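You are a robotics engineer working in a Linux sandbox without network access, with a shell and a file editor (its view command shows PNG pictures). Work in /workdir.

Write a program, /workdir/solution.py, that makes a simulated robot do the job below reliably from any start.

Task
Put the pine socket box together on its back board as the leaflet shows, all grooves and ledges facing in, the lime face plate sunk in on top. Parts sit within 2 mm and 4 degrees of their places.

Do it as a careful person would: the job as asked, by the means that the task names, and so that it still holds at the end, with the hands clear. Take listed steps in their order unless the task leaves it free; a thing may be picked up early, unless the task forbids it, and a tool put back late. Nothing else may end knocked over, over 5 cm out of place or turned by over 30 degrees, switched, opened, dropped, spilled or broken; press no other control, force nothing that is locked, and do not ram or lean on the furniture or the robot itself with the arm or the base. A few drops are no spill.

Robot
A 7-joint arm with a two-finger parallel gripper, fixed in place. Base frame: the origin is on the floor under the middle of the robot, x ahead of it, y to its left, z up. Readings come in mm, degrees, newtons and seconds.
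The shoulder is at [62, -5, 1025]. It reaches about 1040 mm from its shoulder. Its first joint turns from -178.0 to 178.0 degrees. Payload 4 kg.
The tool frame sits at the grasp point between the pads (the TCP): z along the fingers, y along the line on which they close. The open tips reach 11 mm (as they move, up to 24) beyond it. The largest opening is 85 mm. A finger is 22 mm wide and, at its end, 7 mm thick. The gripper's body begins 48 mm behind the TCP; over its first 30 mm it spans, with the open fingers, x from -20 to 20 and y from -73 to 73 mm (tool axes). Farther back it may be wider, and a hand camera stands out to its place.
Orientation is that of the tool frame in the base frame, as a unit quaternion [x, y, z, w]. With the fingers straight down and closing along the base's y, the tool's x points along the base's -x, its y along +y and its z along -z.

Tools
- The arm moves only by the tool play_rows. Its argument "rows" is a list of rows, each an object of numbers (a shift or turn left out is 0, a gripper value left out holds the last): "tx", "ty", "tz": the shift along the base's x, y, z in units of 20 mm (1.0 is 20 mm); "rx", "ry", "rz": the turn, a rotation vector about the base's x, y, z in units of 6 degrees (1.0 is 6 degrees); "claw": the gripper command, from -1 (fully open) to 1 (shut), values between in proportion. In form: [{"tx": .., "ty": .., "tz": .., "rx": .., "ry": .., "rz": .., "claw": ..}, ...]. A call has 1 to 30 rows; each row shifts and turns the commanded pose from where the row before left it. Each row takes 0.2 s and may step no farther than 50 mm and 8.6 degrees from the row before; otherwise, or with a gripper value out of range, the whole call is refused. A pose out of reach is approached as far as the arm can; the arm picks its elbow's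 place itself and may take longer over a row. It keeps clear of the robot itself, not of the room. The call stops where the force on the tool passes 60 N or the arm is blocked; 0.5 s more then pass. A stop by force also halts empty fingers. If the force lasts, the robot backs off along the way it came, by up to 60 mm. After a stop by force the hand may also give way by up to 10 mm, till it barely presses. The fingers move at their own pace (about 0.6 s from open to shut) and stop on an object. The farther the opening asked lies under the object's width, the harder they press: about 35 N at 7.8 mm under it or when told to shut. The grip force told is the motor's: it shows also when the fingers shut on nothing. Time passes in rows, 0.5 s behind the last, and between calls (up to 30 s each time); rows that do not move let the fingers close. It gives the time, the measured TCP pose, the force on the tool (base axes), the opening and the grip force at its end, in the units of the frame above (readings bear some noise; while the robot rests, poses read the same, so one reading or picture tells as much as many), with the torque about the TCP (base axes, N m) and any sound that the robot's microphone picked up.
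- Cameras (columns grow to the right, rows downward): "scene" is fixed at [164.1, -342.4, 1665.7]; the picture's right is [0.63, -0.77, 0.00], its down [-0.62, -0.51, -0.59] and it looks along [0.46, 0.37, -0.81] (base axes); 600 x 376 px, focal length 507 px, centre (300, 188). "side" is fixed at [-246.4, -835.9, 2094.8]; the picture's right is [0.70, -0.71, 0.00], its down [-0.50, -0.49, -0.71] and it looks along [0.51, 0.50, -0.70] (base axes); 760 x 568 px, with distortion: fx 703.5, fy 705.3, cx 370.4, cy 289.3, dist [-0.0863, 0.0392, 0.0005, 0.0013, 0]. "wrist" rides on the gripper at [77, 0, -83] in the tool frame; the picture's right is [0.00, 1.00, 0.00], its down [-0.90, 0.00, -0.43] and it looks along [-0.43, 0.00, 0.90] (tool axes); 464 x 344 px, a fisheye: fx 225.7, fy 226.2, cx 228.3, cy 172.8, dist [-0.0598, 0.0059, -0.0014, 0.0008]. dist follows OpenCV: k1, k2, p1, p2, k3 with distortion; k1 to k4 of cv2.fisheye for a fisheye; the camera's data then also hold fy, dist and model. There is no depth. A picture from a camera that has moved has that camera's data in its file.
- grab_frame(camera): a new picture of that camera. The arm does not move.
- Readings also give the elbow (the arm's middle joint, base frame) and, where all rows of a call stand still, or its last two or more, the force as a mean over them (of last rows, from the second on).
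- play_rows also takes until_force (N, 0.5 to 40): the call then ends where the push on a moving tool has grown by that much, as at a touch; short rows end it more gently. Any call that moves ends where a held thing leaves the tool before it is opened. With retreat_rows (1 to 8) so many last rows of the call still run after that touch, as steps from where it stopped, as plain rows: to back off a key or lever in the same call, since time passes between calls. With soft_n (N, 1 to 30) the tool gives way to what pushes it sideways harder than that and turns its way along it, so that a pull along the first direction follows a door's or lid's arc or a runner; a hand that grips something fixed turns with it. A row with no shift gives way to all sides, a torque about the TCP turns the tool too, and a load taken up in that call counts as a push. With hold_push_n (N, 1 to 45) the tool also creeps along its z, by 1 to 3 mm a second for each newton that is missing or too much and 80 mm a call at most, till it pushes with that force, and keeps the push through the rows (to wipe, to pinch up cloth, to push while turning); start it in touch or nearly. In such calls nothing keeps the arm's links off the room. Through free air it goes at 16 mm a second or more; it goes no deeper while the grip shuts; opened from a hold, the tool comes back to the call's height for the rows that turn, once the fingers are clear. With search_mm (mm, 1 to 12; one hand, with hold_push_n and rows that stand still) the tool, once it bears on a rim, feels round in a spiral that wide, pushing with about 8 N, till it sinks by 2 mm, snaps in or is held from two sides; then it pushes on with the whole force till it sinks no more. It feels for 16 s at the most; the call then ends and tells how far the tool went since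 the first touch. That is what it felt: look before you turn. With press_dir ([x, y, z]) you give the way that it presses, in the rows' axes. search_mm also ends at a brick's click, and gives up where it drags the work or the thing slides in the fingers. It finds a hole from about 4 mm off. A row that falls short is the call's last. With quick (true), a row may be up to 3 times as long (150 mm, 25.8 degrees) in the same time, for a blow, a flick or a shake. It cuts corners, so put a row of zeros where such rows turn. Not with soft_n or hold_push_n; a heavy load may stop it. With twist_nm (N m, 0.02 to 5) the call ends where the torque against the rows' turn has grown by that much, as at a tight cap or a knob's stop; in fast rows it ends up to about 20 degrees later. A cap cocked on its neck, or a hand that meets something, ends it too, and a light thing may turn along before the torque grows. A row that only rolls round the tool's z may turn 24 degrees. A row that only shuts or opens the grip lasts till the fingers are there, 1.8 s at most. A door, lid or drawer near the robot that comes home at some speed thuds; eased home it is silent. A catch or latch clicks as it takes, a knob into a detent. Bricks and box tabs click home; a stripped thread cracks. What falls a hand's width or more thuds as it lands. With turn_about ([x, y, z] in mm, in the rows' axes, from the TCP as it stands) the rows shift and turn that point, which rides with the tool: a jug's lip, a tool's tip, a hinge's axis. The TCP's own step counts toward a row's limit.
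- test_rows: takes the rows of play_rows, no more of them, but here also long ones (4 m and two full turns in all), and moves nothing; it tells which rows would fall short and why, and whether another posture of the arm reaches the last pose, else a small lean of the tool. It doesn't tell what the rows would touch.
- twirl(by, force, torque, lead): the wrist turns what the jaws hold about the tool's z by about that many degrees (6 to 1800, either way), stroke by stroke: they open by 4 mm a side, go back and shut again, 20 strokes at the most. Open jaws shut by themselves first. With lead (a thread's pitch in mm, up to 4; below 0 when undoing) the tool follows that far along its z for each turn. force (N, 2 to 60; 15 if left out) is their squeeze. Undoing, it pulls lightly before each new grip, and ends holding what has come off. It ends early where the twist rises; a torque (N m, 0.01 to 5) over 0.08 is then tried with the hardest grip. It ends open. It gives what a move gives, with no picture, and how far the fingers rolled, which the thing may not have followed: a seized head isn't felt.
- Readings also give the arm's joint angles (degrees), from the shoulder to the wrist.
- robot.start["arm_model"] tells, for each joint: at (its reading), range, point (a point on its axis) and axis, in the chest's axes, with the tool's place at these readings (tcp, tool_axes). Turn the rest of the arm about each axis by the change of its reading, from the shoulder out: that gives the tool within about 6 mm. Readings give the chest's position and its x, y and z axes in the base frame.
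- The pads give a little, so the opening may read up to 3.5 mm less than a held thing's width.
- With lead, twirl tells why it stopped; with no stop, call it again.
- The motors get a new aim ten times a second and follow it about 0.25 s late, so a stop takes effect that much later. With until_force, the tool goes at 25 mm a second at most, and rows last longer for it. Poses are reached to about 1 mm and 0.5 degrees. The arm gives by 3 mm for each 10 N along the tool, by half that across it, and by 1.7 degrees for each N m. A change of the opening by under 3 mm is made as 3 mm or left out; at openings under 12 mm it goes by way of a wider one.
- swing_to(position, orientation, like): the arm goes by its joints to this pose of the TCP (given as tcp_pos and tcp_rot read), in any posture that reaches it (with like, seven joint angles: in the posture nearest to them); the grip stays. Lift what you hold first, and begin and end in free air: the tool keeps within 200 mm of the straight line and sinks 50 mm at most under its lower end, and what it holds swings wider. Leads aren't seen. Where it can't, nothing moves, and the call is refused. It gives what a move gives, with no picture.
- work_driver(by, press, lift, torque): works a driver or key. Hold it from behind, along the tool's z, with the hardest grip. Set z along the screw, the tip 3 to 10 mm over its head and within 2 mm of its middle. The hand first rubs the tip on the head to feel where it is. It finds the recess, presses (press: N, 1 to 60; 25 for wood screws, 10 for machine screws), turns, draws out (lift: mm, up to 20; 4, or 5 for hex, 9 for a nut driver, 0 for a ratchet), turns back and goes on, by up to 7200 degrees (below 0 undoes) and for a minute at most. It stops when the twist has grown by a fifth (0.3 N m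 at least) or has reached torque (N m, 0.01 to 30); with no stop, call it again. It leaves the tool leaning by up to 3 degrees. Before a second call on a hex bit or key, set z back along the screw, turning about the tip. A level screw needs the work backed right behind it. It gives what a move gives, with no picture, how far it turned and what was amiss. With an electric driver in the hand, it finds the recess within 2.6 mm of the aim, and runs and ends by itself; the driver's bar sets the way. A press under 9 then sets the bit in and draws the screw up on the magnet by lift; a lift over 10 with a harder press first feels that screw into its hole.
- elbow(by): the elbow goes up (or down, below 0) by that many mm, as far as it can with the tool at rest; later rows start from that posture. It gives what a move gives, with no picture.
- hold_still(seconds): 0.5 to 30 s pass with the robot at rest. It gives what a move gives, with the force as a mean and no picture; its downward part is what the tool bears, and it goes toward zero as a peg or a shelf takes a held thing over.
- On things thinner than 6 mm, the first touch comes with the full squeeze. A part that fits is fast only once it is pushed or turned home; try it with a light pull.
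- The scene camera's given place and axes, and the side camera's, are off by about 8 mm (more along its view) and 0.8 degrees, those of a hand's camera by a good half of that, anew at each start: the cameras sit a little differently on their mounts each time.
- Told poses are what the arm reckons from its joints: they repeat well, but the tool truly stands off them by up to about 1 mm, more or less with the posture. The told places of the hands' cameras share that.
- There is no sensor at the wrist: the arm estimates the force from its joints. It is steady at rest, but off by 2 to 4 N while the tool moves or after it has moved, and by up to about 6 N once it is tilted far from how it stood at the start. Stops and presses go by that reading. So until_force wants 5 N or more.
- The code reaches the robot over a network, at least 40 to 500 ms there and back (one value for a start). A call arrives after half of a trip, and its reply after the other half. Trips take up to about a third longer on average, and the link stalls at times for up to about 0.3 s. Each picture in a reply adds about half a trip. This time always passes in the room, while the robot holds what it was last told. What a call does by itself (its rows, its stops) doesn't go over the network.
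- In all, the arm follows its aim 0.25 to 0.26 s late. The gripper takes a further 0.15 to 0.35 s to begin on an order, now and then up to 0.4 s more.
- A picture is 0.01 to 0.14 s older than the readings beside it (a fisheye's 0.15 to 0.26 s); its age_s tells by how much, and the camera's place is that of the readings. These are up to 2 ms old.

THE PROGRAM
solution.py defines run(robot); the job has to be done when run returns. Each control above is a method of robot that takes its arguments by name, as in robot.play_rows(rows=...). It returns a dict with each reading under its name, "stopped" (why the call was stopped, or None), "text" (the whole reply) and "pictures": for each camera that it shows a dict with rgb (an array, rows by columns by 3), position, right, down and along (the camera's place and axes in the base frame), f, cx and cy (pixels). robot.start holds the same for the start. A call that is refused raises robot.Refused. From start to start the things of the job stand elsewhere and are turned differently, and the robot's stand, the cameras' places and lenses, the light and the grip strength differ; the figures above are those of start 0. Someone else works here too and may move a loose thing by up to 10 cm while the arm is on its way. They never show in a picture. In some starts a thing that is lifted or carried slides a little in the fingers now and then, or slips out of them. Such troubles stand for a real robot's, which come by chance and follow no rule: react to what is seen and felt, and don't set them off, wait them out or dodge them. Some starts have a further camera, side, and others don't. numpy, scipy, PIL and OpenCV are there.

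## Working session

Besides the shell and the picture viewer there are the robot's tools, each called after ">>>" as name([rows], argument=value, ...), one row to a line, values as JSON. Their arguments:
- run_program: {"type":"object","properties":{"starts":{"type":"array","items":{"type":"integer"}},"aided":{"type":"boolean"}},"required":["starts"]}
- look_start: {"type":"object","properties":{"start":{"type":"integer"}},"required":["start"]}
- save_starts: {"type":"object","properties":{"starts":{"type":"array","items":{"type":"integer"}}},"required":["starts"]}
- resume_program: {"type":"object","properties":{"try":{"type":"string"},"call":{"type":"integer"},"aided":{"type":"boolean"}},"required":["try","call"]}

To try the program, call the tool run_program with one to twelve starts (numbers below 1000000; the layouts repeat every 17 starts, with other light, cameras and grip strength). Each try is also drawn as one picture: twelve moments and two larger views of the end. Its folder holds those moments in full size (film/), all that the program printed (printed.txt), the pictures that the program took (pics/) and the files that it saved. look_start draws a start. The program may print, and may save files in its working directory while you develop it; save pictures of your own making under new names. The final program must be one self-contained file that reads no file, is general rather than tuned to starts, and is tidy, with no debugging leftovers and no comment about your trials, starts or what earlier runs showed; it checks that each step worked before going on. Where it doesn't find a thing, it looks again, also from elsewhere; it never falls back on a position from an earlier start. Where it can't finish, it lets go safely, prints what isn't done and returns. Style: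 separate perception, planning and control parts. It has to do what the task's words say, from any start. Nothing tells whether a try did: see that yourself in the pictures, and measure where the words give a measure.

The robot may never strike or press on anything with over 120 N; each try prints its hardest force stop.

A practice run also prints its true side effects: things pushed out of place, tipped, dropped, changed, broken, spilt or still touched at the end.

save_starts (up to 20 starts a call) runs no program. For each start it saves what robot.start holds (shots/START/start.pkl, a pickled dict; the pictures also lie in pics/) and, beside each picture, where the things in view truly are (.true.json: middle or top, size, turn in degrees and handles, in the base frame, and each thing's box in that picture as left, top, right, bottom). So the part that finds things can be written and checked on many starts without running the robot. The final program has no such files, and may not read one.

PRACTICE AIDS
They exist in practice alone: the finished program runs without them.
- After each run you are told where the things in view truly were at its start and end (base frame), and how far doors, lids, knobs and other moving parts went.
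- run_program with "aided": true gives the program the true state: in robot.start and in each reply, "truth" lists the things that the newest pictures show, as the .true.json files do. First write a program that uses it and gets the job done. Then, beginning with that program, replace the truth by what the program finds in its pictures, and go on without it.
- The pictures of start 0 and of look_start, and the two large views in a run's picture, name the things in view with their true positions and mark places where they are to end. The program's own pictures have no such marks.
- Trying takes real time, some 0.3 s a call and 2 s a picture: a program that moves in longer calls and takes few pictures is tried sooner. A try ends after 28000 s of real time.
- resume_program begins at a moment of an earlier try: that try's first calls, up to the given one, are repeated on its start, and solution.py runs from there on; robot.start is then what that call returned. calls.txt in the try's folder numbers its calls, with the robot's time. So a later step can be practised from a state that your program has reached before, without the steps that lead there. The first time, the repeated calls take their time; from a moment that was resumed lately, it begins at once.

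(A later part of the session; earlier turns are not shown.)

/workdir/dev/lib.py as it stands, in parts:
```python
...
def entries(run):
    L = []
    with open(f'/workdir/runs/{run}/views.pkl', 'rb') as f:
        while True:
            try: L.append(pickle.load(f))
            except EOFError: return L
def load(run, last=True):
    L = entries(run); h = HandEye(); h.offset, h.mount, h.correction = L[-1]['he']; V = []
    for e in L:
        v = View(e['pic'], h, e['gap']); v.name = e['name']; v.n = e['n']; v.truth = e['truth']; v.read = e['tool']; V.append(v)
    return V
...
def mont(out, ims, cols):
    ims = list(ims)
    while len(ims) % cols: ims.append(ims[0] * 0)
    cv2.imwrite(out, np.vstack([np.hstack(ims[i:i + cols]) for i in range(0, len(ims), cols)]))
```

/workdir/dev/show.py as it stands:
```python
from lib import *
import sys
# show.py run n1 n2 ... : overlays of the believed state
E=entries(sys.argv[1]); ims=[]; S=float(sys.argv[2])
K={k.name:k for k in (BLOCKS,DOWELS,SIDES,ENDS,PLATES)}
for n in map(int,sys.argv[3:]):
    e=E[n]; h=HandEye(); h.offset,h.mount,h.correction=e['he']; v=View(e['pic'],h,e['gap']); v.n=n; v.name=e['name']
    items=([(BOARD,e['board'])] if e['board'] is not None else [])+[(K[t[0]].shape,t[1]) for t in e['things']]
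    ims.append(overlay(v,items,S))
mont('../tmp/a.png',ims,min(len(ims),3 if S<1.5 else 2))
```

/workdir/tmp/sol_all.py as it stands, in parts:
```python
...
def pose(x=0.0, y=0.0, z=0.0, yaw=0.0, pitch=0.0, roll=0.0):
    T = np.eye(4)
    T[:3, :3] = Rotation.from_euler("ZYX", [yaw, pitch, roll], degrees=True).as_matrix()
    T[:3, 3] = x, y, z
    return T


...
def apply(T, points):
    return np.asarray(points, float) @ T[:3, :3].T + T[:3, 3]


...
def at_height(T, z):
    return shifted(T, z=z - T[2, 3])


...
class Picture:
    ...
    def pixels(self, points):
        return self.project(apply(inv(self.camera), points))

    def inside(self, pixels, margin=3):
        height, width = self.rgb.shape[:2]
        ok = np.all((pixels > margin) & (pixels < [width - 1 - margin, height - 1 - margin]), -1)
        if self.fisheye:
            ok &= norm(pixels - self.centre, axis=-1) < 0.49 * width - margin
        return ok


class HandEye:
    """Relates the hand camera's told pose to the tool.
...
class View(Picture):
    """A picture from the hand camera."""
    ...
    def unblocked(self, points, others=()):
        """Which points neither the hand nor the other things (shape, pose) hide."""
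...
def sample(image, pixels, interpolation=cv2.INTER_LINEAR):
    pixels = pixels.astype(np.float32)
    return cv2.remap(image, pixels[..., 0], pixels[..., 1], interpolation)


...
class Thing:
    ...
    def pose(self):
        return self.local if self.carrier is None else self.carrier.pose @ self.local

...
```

View /workdir/tmp/a.png

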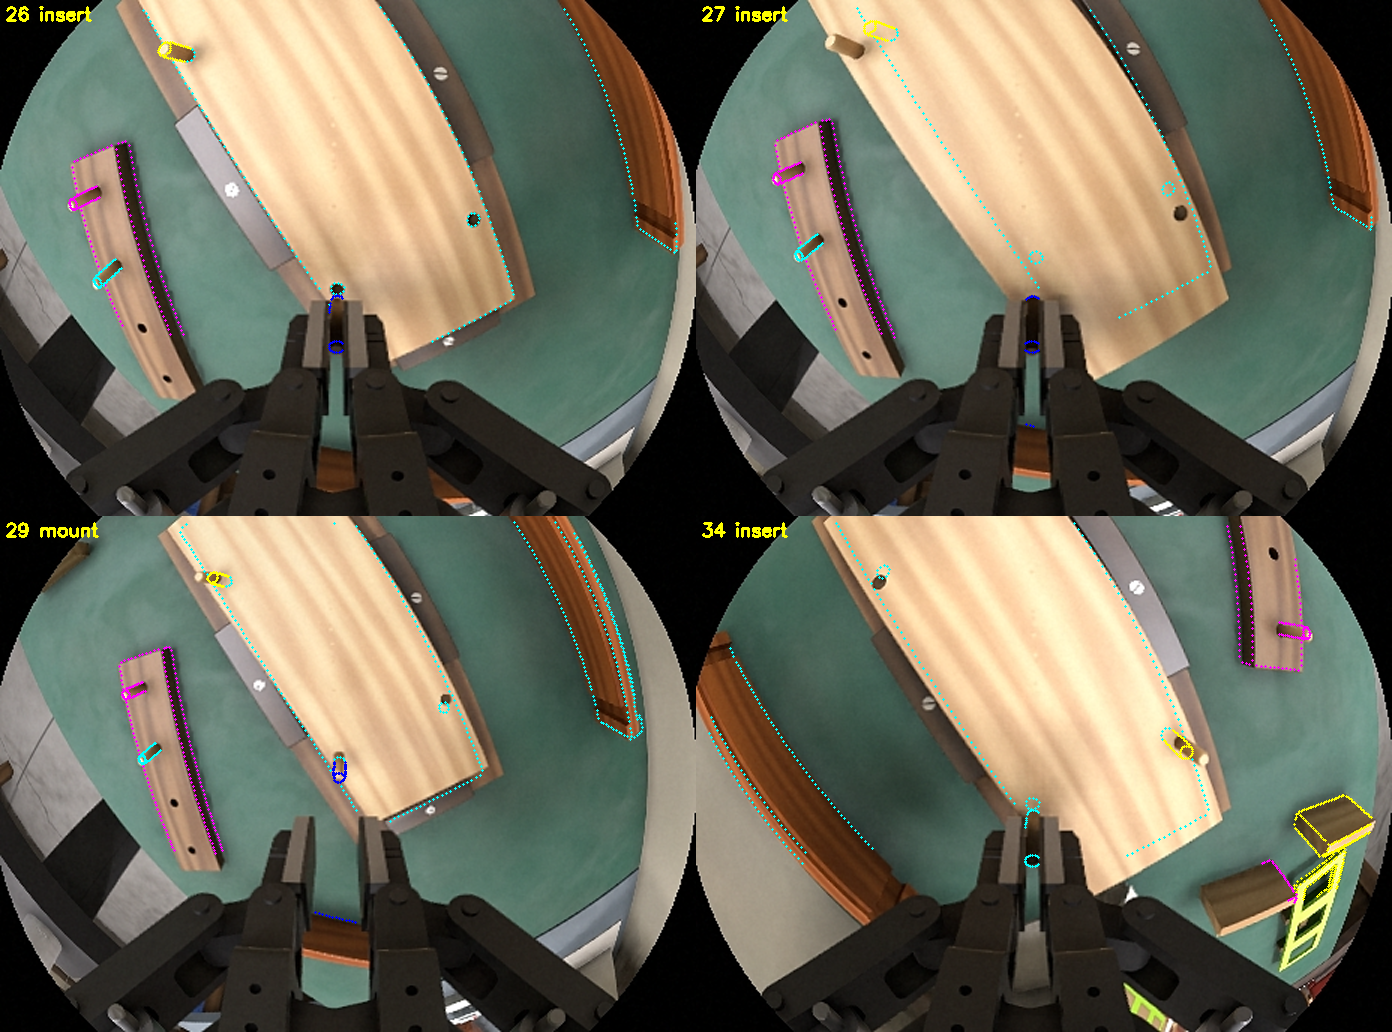

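```bash
cd /workdir/dev && cat > m13.py <<'EOF'
from lib import *
ims=[]
for r,n in (('015_start44',18),('015_start44',19),('015_start44',26),('015_start49',24),('015_start49',25),('015_start49',26),('015_start43',31),('015_start43',32),('015_start45',19),('015_start42',20)):
    e=entries(r)[n]; h=HandEye(); h.offset,h.mount,h.correction=e['he']; v=View(e['pic'],h,e['gap'])
    held=[t for t in e['things'] if t[3]][0]; t=min((t for t in e['truth'] if t['name']=='dowel'),key=lambda t:norm(np.array(t['centre'])-held[1][:3,3]))
    print(r,n,(inv(v.tool)@pose(*t['centre']))[:3,3],(inv(v.tool)@held[1])[:3,3],t['tilt'])
    S=6; im=cv2.resize(v.rgb[:,:,::-1],None,fx=S,fy=S,interpolation=cv2.INTER_CUBIC)
    c=v.pixels(held[1][:3,3][None])[0]*S
    for z in(-15,15):
        u=v.pixels(np.array([t['centre']])+[0,0,z])[0]; u=((u+.5)*S-.5).astype(int); cv2.line(im,(u[0]+45,u[1]),(u[0]+80,u[1]),(0,255,0),1)
    x,y=c.astype(int); ims.append(im[y-200:y+220,x-85:x+85])
mont('../tmp/a.png',ims,10)
EOF
python3 m13.py
```

```text
015_start44 18 [ 0.42  0.25 22.34] [ 0.56 -0.   23.9 ] 0
015_start44 19 [ 1.09  0.4  21.51] [ 0.53  0.22 23.78] 0
015_start44 26 [-0.53  0.31 22.15] [-0.29  0.31 23.9 ] 1
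015_start49 24 [ 2.51  0.11 21.55] [ 0.32 -0.09 23.73] 0
015_start49 25 [ 2.36 -0.84 21.75] [-0.25  0.14 23.92] 0
015_start49 26 [ 2.48 -0.81 22.04] [-0.1   0.04 23.61] 0
015_start43 31 [ 0.54 -0.2  21.39] [-0.07 -0.28 23.58] 0
015_start43 32 [-0.09 -0.36 20.5 ] [-0.43 -0.37 23.79] 0
015_start45 19 [ 0.77 -0.47 23.22] [ 0.01  0.07 24.26] 0
015_start42 20 [ 0.69  0.91 23.32] [ 0.81 -0.06 24.4 ] 0
```

View /workdir/tmp/a.png

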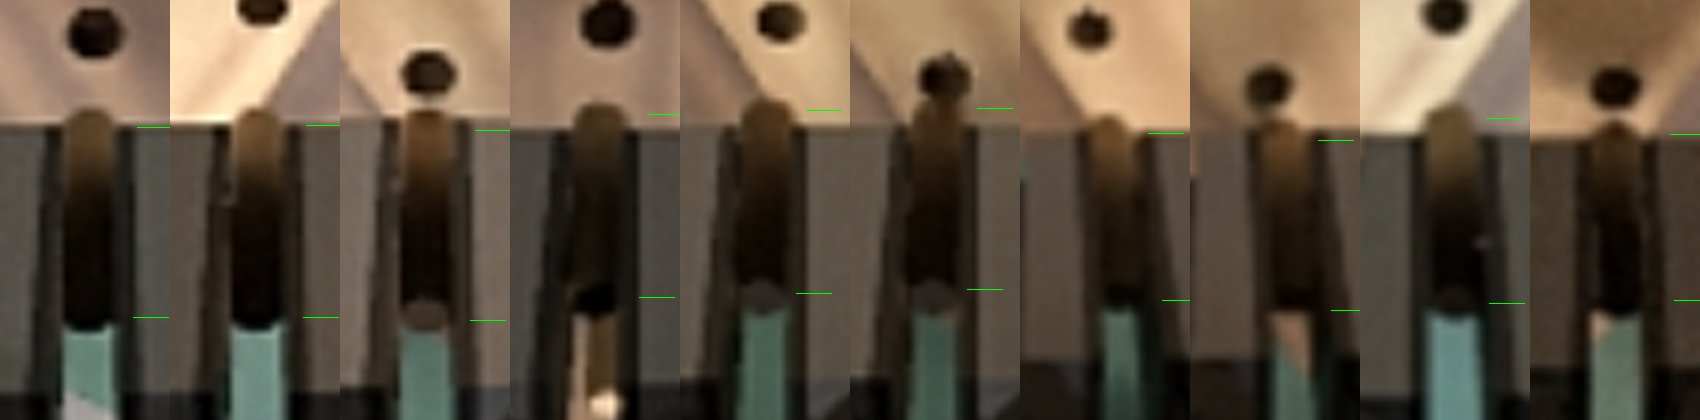

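```bash
cd /workdir && awk '/MOUNT long/{c++} c==2&&!/MOUNT end/{print} /MOUNT end/{exit}' runs/015_start42/log.txt | grep -v "home_in\|    #" | cut -c1-200; grep "find long" runs/015_start42/log.txt | head -8
```

```text
MOUNT long side #232 t=429 q=[-32.  42. -26.  92.  22.  51.  -2.]
    find long side z760 v51x1 0.77@[ 599.5 -389.3  166.4]
  spot long side True moved [-0.76 -0.18  0.02 -0.11] | true-mine [-0.15  0.13  0.65] yaw 0.6 tilt 0
    find long side z760 v52x1 0.66@[ 623.  -395.2  166.5]
  spot long side True moved [ 0.14 -0.22 -0.   -0.01] | true-mine [-0.23  0.38  0.66] yaw 0.6 tilt 0
  pick #238 cost 1.6 final True at [ 635.89 -398.43  783.39  166.44    8.      0.01]
  hold v53 [ 0.17 -0.09  0.02  0.2  -0.17  0.14] 0.88/110 [ 0.17 -0.09  0.02  0.2  -0.17  0.14] 0.88/110 | true-mine [-0.68  0.87  0.44] yaw 0.5 tilt 0
  hold v54 [-0.01  0.31 -0.43  0.24  0.12 -0.13] 0.86/109 [-0.01  0.31 -0.43  0.24  0.12 -0.13] 0.86/109 | true-mine [-0.65  0.68  1.63] yaw -0.3 tilt 0
  box [ 0.82  0.12 -0.    0.51] 0.83/247
  hold v55 [-0.03  0.13  0.08  0.22  0.01 -0.05] 0.86/109 [-0.03  0.13  0.08  0.22  0.01 -0.05] 0.86/109 | true-mine [-1.01 -0.02  1.66] yaw -0.2 tilt 1
  box [ 0.26  0.09 -0.    0.05] 0.83/238
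  lower 19.4 [-0.01  0.75 19.4  -0.26 -0.12  0.03]
  lower 19.1 [-0.13  2.21 19.12 -0.33 -0.04  0.11]
  lower 19.0 [-0.54  0.44 19.02 -0.31 -0.04  0.44]
  lower 19.0 [ 0.6   1.08 19.    0.13 -0.12 -0.16]
  lower 19.2 [-0.55  0.27 19.22  0.23 -0.03  0.07]
  lower 18.4 [ 0.65  2.18 18.43 -0.01 -0.44  0.01]
  lower 19.3 [-0.68 -0.13 19.34  0.06  0.05  0.  ]
  lower 19.2 [-1.07  1.68 19.24  0.06  0.05  0.  ]
  lower -1.5 [ 1.09  0.28 -1.54 -0.35 -0.77 -0.13]
  release [ -1.09 -33.28  18.46 179.65  -0.77  -0.13] [-0.2  1.1  0.6]
  box [-0.1  -0.21 -0.    0.1 ] 0.84/656
  seated True v57 [ 0.55 -0.46  0.24  0.2   0.08 -0.31] 0.80/593 0.80/593 0.67/492 | true-mine [-2.12 -0.78 -0.03] yaw -0.5 tilt 0
    find long side z760 v15x16 0.82@[ 647.6 -298.1    5.6] 0.54@[ 613.  -391.8  166.6]
    find long side z760 v41x2 0.81@[ 647.2 -298.8    5.6]
    find long side z760 v43x2 0.51@[ 624.3 -394.2  167. ]
    find long side z760 v44x1 0.89@[ 646.8 -298.7    5.4]
    find long side z760 v45x1 0.87@[ 646.5 -298.8    5.5]
    find long side z760 v51x1 0.77@[ 599.5 -389.3  166.4]
    find long side z760 v52x1 0.66@[ 623.  -395.2  166.5]
```

```bash
cd /workdir && for s in 42 43 45 49; do grep -B3 -A14 -m1 "SEEK" runs/015_start$s/log.txt | grep -v "home_in\|    #" | cut -c1-130; echo; done; grep -A12 "SEEK" runs/015_start47/log.txt | cut -c1-150
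```

```text
MOUNT end piece #307 t=535 q=[-37.  36. -28. 104.  27.  25.  -7.]
    find end piece z760 v59x2 0.44@[540.3  62.2  14.8]
  spot end piece False moved [ 0. -0.  0.  0.] | true-mine [-0.68 -0.74  0.16] yaw -179.6 tilt 0
  SEEK end piece #313 v60
    find end piece z760 v62x3 0.50@[540.1  64.3  14.6]
    find end piece z746 v62x3 0.27@[543.3  58.4  25.8]
    find end piece z746 v62x3 0.29@[542.8  59.   23.1]
    find end piece z770 v62x3 0.44@[529.6  61.7 -86.5]
    find end piece z760 v62x3 0.71@[540.   64.2  14.7]
  FOUND [ 540.03   64.18  759.54   14.72   -0.   -180.  ] | true-mine [-1.03 -0.18  0.46] yaw 0.3 tilt 0
    find end piece z760 v64x2 0.71@[539.8  64.7  14.7]
  spot end piece True moved [-0.08 -0.88  0.44 -0.08] | true-mine [-0.74 -1.    0.9 ] yaw 0.2 tilt 0
    find end piece z760 v66x2 0.44@[427.5  18.2 119.3]
  spot end piece False moved [-0.  0.  0. -0.] | true-mine [-0.21 -0.54  0.83] yaw 179.7 tilt 0
  SEEK end piece #335 v67
    find end piece z760 v69x3 0.54@[426.9  17.2 123.6]
    find end piece z746 v69x3 0.30@[ 388.6 -142.4   54. ] 0.26@[418.3  17.   92.2] 0.06@[467.4   7.6 179.7]
    find end piece z746 v69x3 0.25@[418.5  15.2  84.7] 0.25@[ 388.5 -142.4   54.1] 0.05@[ 468.5    3.1 -176.5]

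  spot long side True moved [-0.08  0.46  0.09  0.05] | true-mine [ 0.79 -0.32  0.05] yaw 0.5 tilt 0
    find long side z759 v43x2 0.48@[ 683.7 -350.1  154.8]
  spot long side False moved [ 0. -0.  0.  0.] | true-mine [ 0.82 -0.24  0.64] yaw -179.4 tilt 0
  SEEK long side #196 v44
    find long side z759 v46x3 0.56@[ 682.2 -351.7  153.4]
    find long side z746 v46x3 0.34@[ 682.7 -343.7  153.5]
    find long side z746 v46x3 0.23@[ 683.6 -345.2  153.9]
    find long side z759 v46x3 0.78@[ 682.  -352.1  153.5]
  FOUND [ 681.96 -352.11  758.7   153.45   -0.   -180.  ] | true-mine [1.04 0.11 1.3 ] yaw 0.5 tilt 0
    find long side z759 v48x2 0.76@[ 681.9 -352.4  153.5]
  spot long side True moved [-0.08 -0.32 -0.49 -0.  ] | true-mine [1.11 0.43 0.82] yaw 0.5 tilt 0
    find long side z759 v49x1 0.79@[ 701.8 -257.3  176.5]
  spot long side True moved [ 0.48 -0.42 -0.02 -0.05] | true-mine [ 1.24 -0.76  0.06] yaw 0.5 tilt 0
    find long side z759 v50x1 0.83@[ 701.5 -257.7  176.5]
  spot long side True moved [ 0.28  0.49 -0.11  0.04] | true-mine [ 1.55 -0.29  0.17] yaw 0.5 tilt 0
  pick #218 cost 1.6 final True at [ 714.46 -258.49  783.87  176.51    7.98    0.01]

  spot end piece True moved [ 0.27 -0.7   0.3  -0.08] | true-mine [-0.31  0.89 -0.22] yaw 0.1 tilt 0
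    find end piece z760 v61x2 0.48@[424.  155.6 104.9]
  spot end piece False moved [-0.  0.  0. -0.] | true-mine [0.46 0.74 0.55] yaw 179.2 tilt 0
  SEEK end piece #279 v62
    find end piece z760 v64x3 0.48@[424.3 155.8 104.9]
    find end piece z746 v64x3 0.22@[424.6 157.7 110.5]
    find end piece z746 v64x3 0.24@[423.3 158.  105.3]
    find end piece z760 v64x3 0.74@[421.5 154.4 104.8]
  FOUND [ 421.52  154.41  759.52  104.84    0.   -180.  ] | true-mine [0.48 0.59 0.48] yaw 0.2 tilt 0
    find end piece z760 v66x2 0.69@[421.3 153.8 105. ]
  spot end piece True moved [-0.58 -0.38  0.55 -0.15] | true-mine [0.7  1.24 1.04] yaw 0.0 tilt 0
    find end piece z760 v67x1 0.72@[422.4 153.8 104.8]
  spot end piece True moved [ 0.16  0.28 -0.04  0.3 ] | true-mine [-0.19  0.88 -0.28] yaw -0.2 tilt 0
    find end piece z760 v68x1 0.68@[422.4 154.  104.9]
  spot end piece True moved [-0.09  0.08 -0.07 -0.33] | true-mine [-0.25  0.78 -0.21] yaw 0.1 tilt 0
  pick #301 cost 1.2 final True at [422.25 154.23 784.43 -75.11  -0.    -0.  ]

MOUNT long side #185 t=407 q=[-40.  67. -66.  60.  58.  82. 108.]
    find long side z760 v41x2 0.49@[ 518.5 -406.6  161.2]
  spot long side False moved [ 0.  0.  0. -0.] | true-mine [-0.49  0.6   0.88] yaw -179.6 tilt 0
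  SEEK long side #192 v42
    find long side z760 v44x3 0.47@[ 516.9 -409.   159.7]
    find long side z747 v44x3 0.30@[ 518.2 -399.3  159.8]
    find long side z747 v44x3 0.27@[ 518.9 -400.5  160.3]
    find long side z760 v44x3 0.73@[ 516.8 -409.   159.8]
  FOUND [ 516.83 -409.04  759.6   159.81   -0.   -179.99] | true-mine [0.17 0.04 0.4 ] yaw 0.2 tilt 0
    find long side z760 v46x2 0.72@[ 516.6 -409.   159.8]
  spot long side True moved [ 0.18 -0.07  0.28  0.04] | true-mine [0.36 0.04 0.68] yaw 0.2 tilt 0
    find long side z760 v48x2 0.46@[ 669.  -326.2  176.1]
  spot long side False moved [0. 0. 0. 0.] | true-mine [-0.93  0.48 -0.01] yaw -179.7 tilt 0
  SEEK long side #214 v49
    find long side z760 v51x3 0.56@[ 669.1 -329.1  174.9]
    find long side z747 v51x3 0.22@[ 665.5 -317.   174.9]
    find long side z747 v51x3 0.22@[ 666.5 -317.3  174.7]
    find long side z760 v51x3 0.77@[ 669.  -329.   174.9]

  SEEK dowel #103 v29
    find dowel z743 v31x3 0.69@[ 648.8  -26.6 -139.9]
    find dowel z755 v31x3 0.39@[664.1 -19.5 140. ]
  FOUND [ 648.76  -26.64  742.54 -139.88   90.    179.94] | true-mine [-0.76 -1.36  0.46] yaw 89.8 tilt 90
!! Stuck #113 v32 t=251 the dowel can't be taken from where it is
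  RECOVER #113 held None gap 84.7 None
END calls 114 views 32 t=257 real 315
```

```bash
cd /workdir && awk '/MOUNT long/{c++} c==2&&!/MOUNT end/{print} /MOUNT end/{exit}' runs/015_start42/log.txt | grep "home_in\|    #" | cut -c1-100; grep -h "^  lower\|MOUNT" runs/015_start4[2359]/log.txt | awk '/MOUNT/{k=$2;n=0;next} n++==0{printf "%s %s\n",k,$0}' | cut -c1-70; cd dev; python3 show.py 015_start42 2 54 55
```

```text
    #240 t=447 5 {'until_force': 8} p=[ 635.5 -398.3  787.6] F=[-0.2 -0.2  0.1] gap=38.0  
  home_in err [-0.2  -0.06 -0.04] [-0.19  0.43 -0.69]
  home_in err [-0.04  0.05 -0.35] [0.26 0.05 0.03]
    #258 t=470 21 {'until_force': 6} p=[ 655.6 -136.   819.3] F=[-0.8  0.7  0.9] gap=14.0 stopped in
  home_in err [-0.12 -0.03 -0.34] [ 0.16 -0.06 -0.37]
    #263 t=476 21 {'until_force': 6} p=[ 657.  -135.9  819. ] F=[-0.3  0.3  0.6] gap=14.0 stopped in
  home_in err [-0.12 -0.03 -0.34] [ 0.06 -0.05 -0.07]
    #268 t=482 21 {'until_force': 6} p=[ 655.1 -135.5  818.9] F=[-0.5  0.3  1. ] gap=14.0 stopped in
  home_in err [-0.11  0.33  0.2 ] [ 0.26  1.15 -0.07]
    #273 t=489 21 {'until_force': 6} p=[ 656.1 -136.6  818.9] F=[-1.1  0.4  1.5] gap=14.0 stopped in
  home_in err [-0.12  0.16  0.13] [-0.13  0.45  0.03]
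    #278 t=495 21 {'until_force': 6} p=[ 655.2 -135.5  819.1] F=[-0.1  0.2  1. ] gap=14.0 stopped in
  home_in err [-0.11  0.01  0.23] [ 0.06  0.14 -0.77]
    #283 t=502 21 {'until_force': 6} p=[ 657.1 -136.5  818.4] F=[-0.1 -0.1  0.8] gap=14.0 stopped in
  home_in err [ 0.21 -0.    0.06] [ 0.17  0.05 -0.47]
    #288 t=508 21 {'until_force': 6} p=[ 654.8 -135.4  819.2] F=[-0.2 -0.1  1.2] gap=14.0 stopped in
  home_in err [ 0.21 -0.    0.06] [-0.13  0.24 -0.47]
    #293 t=514 21 {'until_force': 6} p=[ 656.6 -135.   819.1] F=[-1.1  0.9  0.5] gap=14.0 stopped in
  home_in err [ 0.21 -0.    0.06] [ 0.06 -0.15 -0.27]
    #298 t=523 21 {'until_force': 6} p=[ 655.2 -136.8  798.5] F=[-0.2  1.1  0.6] gap=14.0 stopped in
dowel   lower -1.2 [ 0.19  0.13 -1.18  0.2  -0.02 -0.22]
dowel   lower -1.1 [ 0.35  0.12 -1.11 -0.12  0.05  0.04]
dowel   lower -1.9 [-0.03 -0.33 -1.92 -0.26  0.05  0.02]
dowel   lower -1.2 [ 0.2  -0.25 -1.19 -0.24  0.21  0.08]
long   lower 0.1 [-0.02 -0.43  0.06 -0.08 -0.29 -0.03]
long   lower 19.4 [-0.01  0.75 19.4  -0.26 -0.12  0.03]
end   lower -0.1 [-0.18  0.73 -0.12 -0.03 -0.19 -0.06]
end   lower -0.2 [-0.08  0.05 -0.21 -0.09 -0.02 -0.44]
face   lower 0.7 [-0.2  -0.29  0.67 -0.07 -0.12 -0.69]
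dowel   lower -0.9 [-0.59 -0.19 -0.87  0.08  0.14  0.05]
dowel   lower -1.2 [ 0.21  0.26 -1.18 -0.25  0.08  0.3 ]
dowel   lower -2.1 [-0.3  -0.59 -2.09 -0.   -0.06  0.11]
dowel   lower -1.3 [ 0.5   0.07 -1.28 -0.08 -0.03 -0.11]
long   lower -0.8 [ 0.35 -0.55 -0.83 -0.05 -0.05  0.08]
long   lower -1.0 [ 0.22 -0.01 -1.03 -0.23 -0.05 -0.11]
end   lower 1.4 [ 0.11 -0.11  1.43 -0.07  0.04 -0.02]
end   lower 0.2 [ 0.43 -0.2   0.2   0.06 -0.15  0.07]
face   lower 0.5 [ 0.21  0.52  0.53  0.02 -0.01  0.53]
dowel   lower -0.6 [-0.18  0.63 -0.57  0.21  0.01  0.34]
dowel   lower -1.0 [-0.34 -0.17 -0.97  0.16 -0.03 -0.11]
dowel   lower -0.4 [ 0.19 -0.29 -0.43  0.05 -0.26  0.18]
dowel   lower -1.4 [-0.36  0.23 -1.36  0.17  0.08  0.04]
long   lower -0.1 [-0.29 -0.46 -0.05 -0.17  0.25 -0.03]
long   lower -0.2 [-0.05  0.28 -0.16 -0.1  -0.08  0.09]
end   lower 0.0 [ 0.19 -0.28  0.03 -0.06 -0.32  0.19]
end   lower -0.3 [ 0.1   0.58 -0.27  0.09 -0.04  0.09]
face   lower 0.6 [ 0.02  0.54  0.6   0.18 -0.03  0.25]
dowel   lower -1.1 [-0.85  0.03 -1.07  0.24 -0.02  0.25]
dowel   lower 7.3 [ 0.02  0.09  7.32 -0.3  -0.   -0.02]
dowel   lower -1.5 [ 0.21 -0.52 -1.53 -0.17 -0.01  0.01]
dowel   lower -1.2 [-0.18  0.16 -1.24  0.16 -0.11  0.3 ]
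long   lower -0.6 [-0.26  0.37 -0.61  0.14  0.01 -0.32]
long   lower 21.0 [-0.32 -0.64 21.04  0.07  0.57  0.13]
end   lower -0.1 [ 0.53  0.07 -0.08  0.24 -0.16  0.13]
end   lower -0.1 [ 0.38  0.48 -0.06 -0.05  0.09 -0.23]
face   lower 0.3 [-0.19  0.54  0.32  0.12 -0.06 -0.04]
```

View /workdir/tmp/a.png

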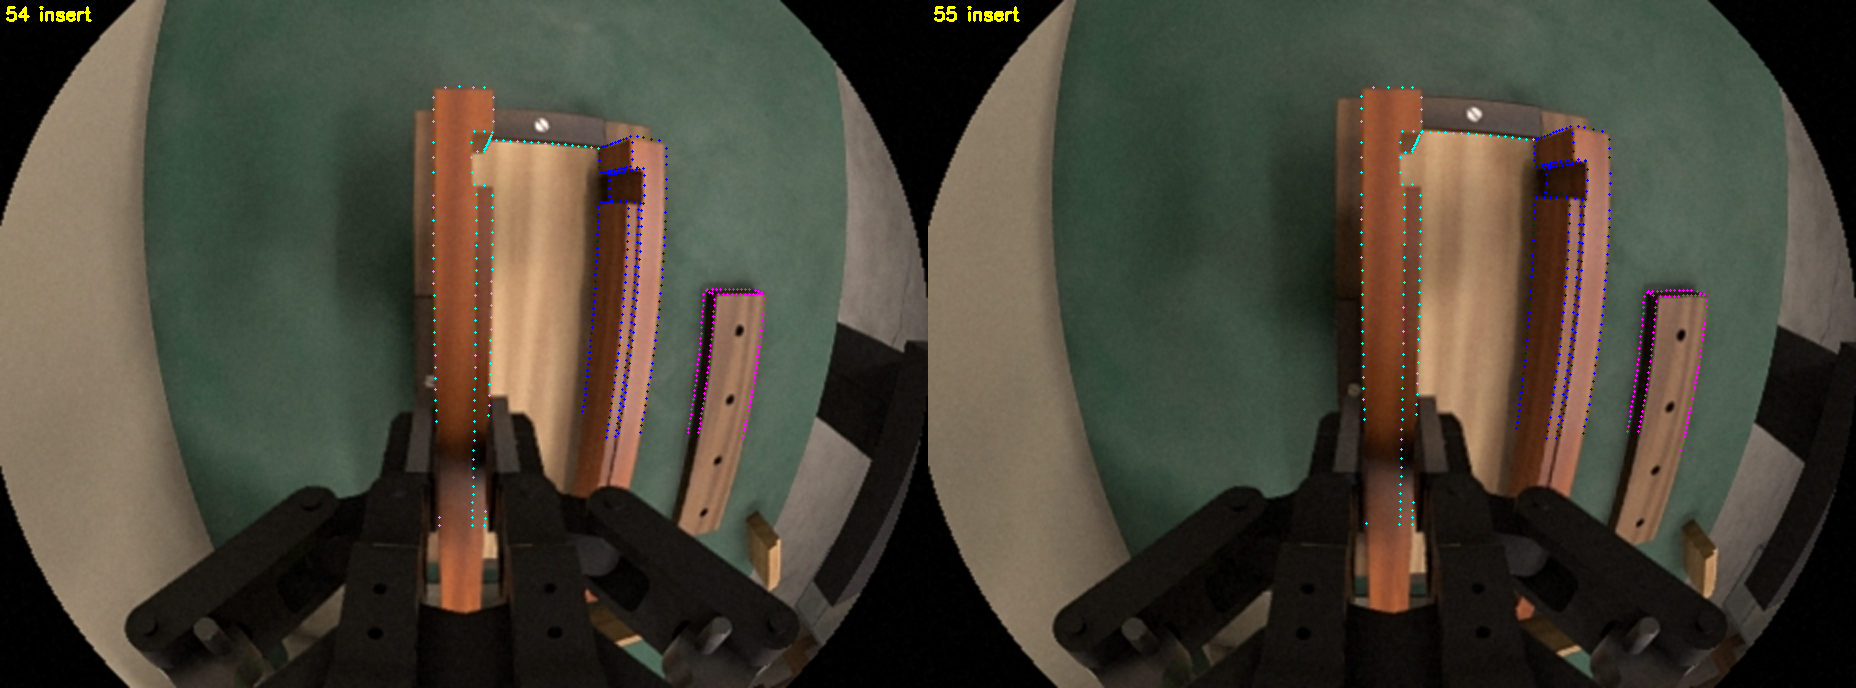

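```bash
cd /workdir/dev && cat > m14.py <<'EOF'
from lib import *
ims=[]
for r in ('015_start44','015_start42'):
    V=load(r); b=entries(r)[11]['board']; b=at_height(pose(*b[:2,3],0,-90),b[2,3])
    for z,vs in ((-3,V[5:11]),(-12,V[5:11])):
        x,y=np.meshgrid(np.arange(-140,140,1/3),np.arange(70,-70,-1/3)); P=apply(b,np.dstack([x,y,x*0+z])); acc=0;cnt=0
        for v in vs:
            u=v.pixels(P); ok=v.inside(u)&v.unblocked(P.reshape(-1,3)).reshape(x.shape); acc=acc+sample(v.image,u)*ok[...,None]; cnt=cnt+ok
        im=np.clip(acc/np.maximum(cnt,1)[...,None]*1.3,0,255).astype(np.uint8)[:,:,::-1].copy()
        for t in range(-120,121,20): cv2.putText(im,str(t),(int((t+140)*3)-12,16),0,.4,(0,255,255),1); cv2.line(im,(int((t+140)*3),20),(int((t+140)*3),30),(0,255,255))
        for t in range(-60,61,20): cv2.putText(im,str(t),(0,int((70-t)*3)+4),0,.4,(0,255,255),1); cv2.line(im,(26,int((70-t)*3)),(36,int((70-t)*3)),(0,255,255))
        ims.append(im)
mont('../tmp/a.png',ims,2)
EOF
python3 m14.py
```

```text
(no output)
```

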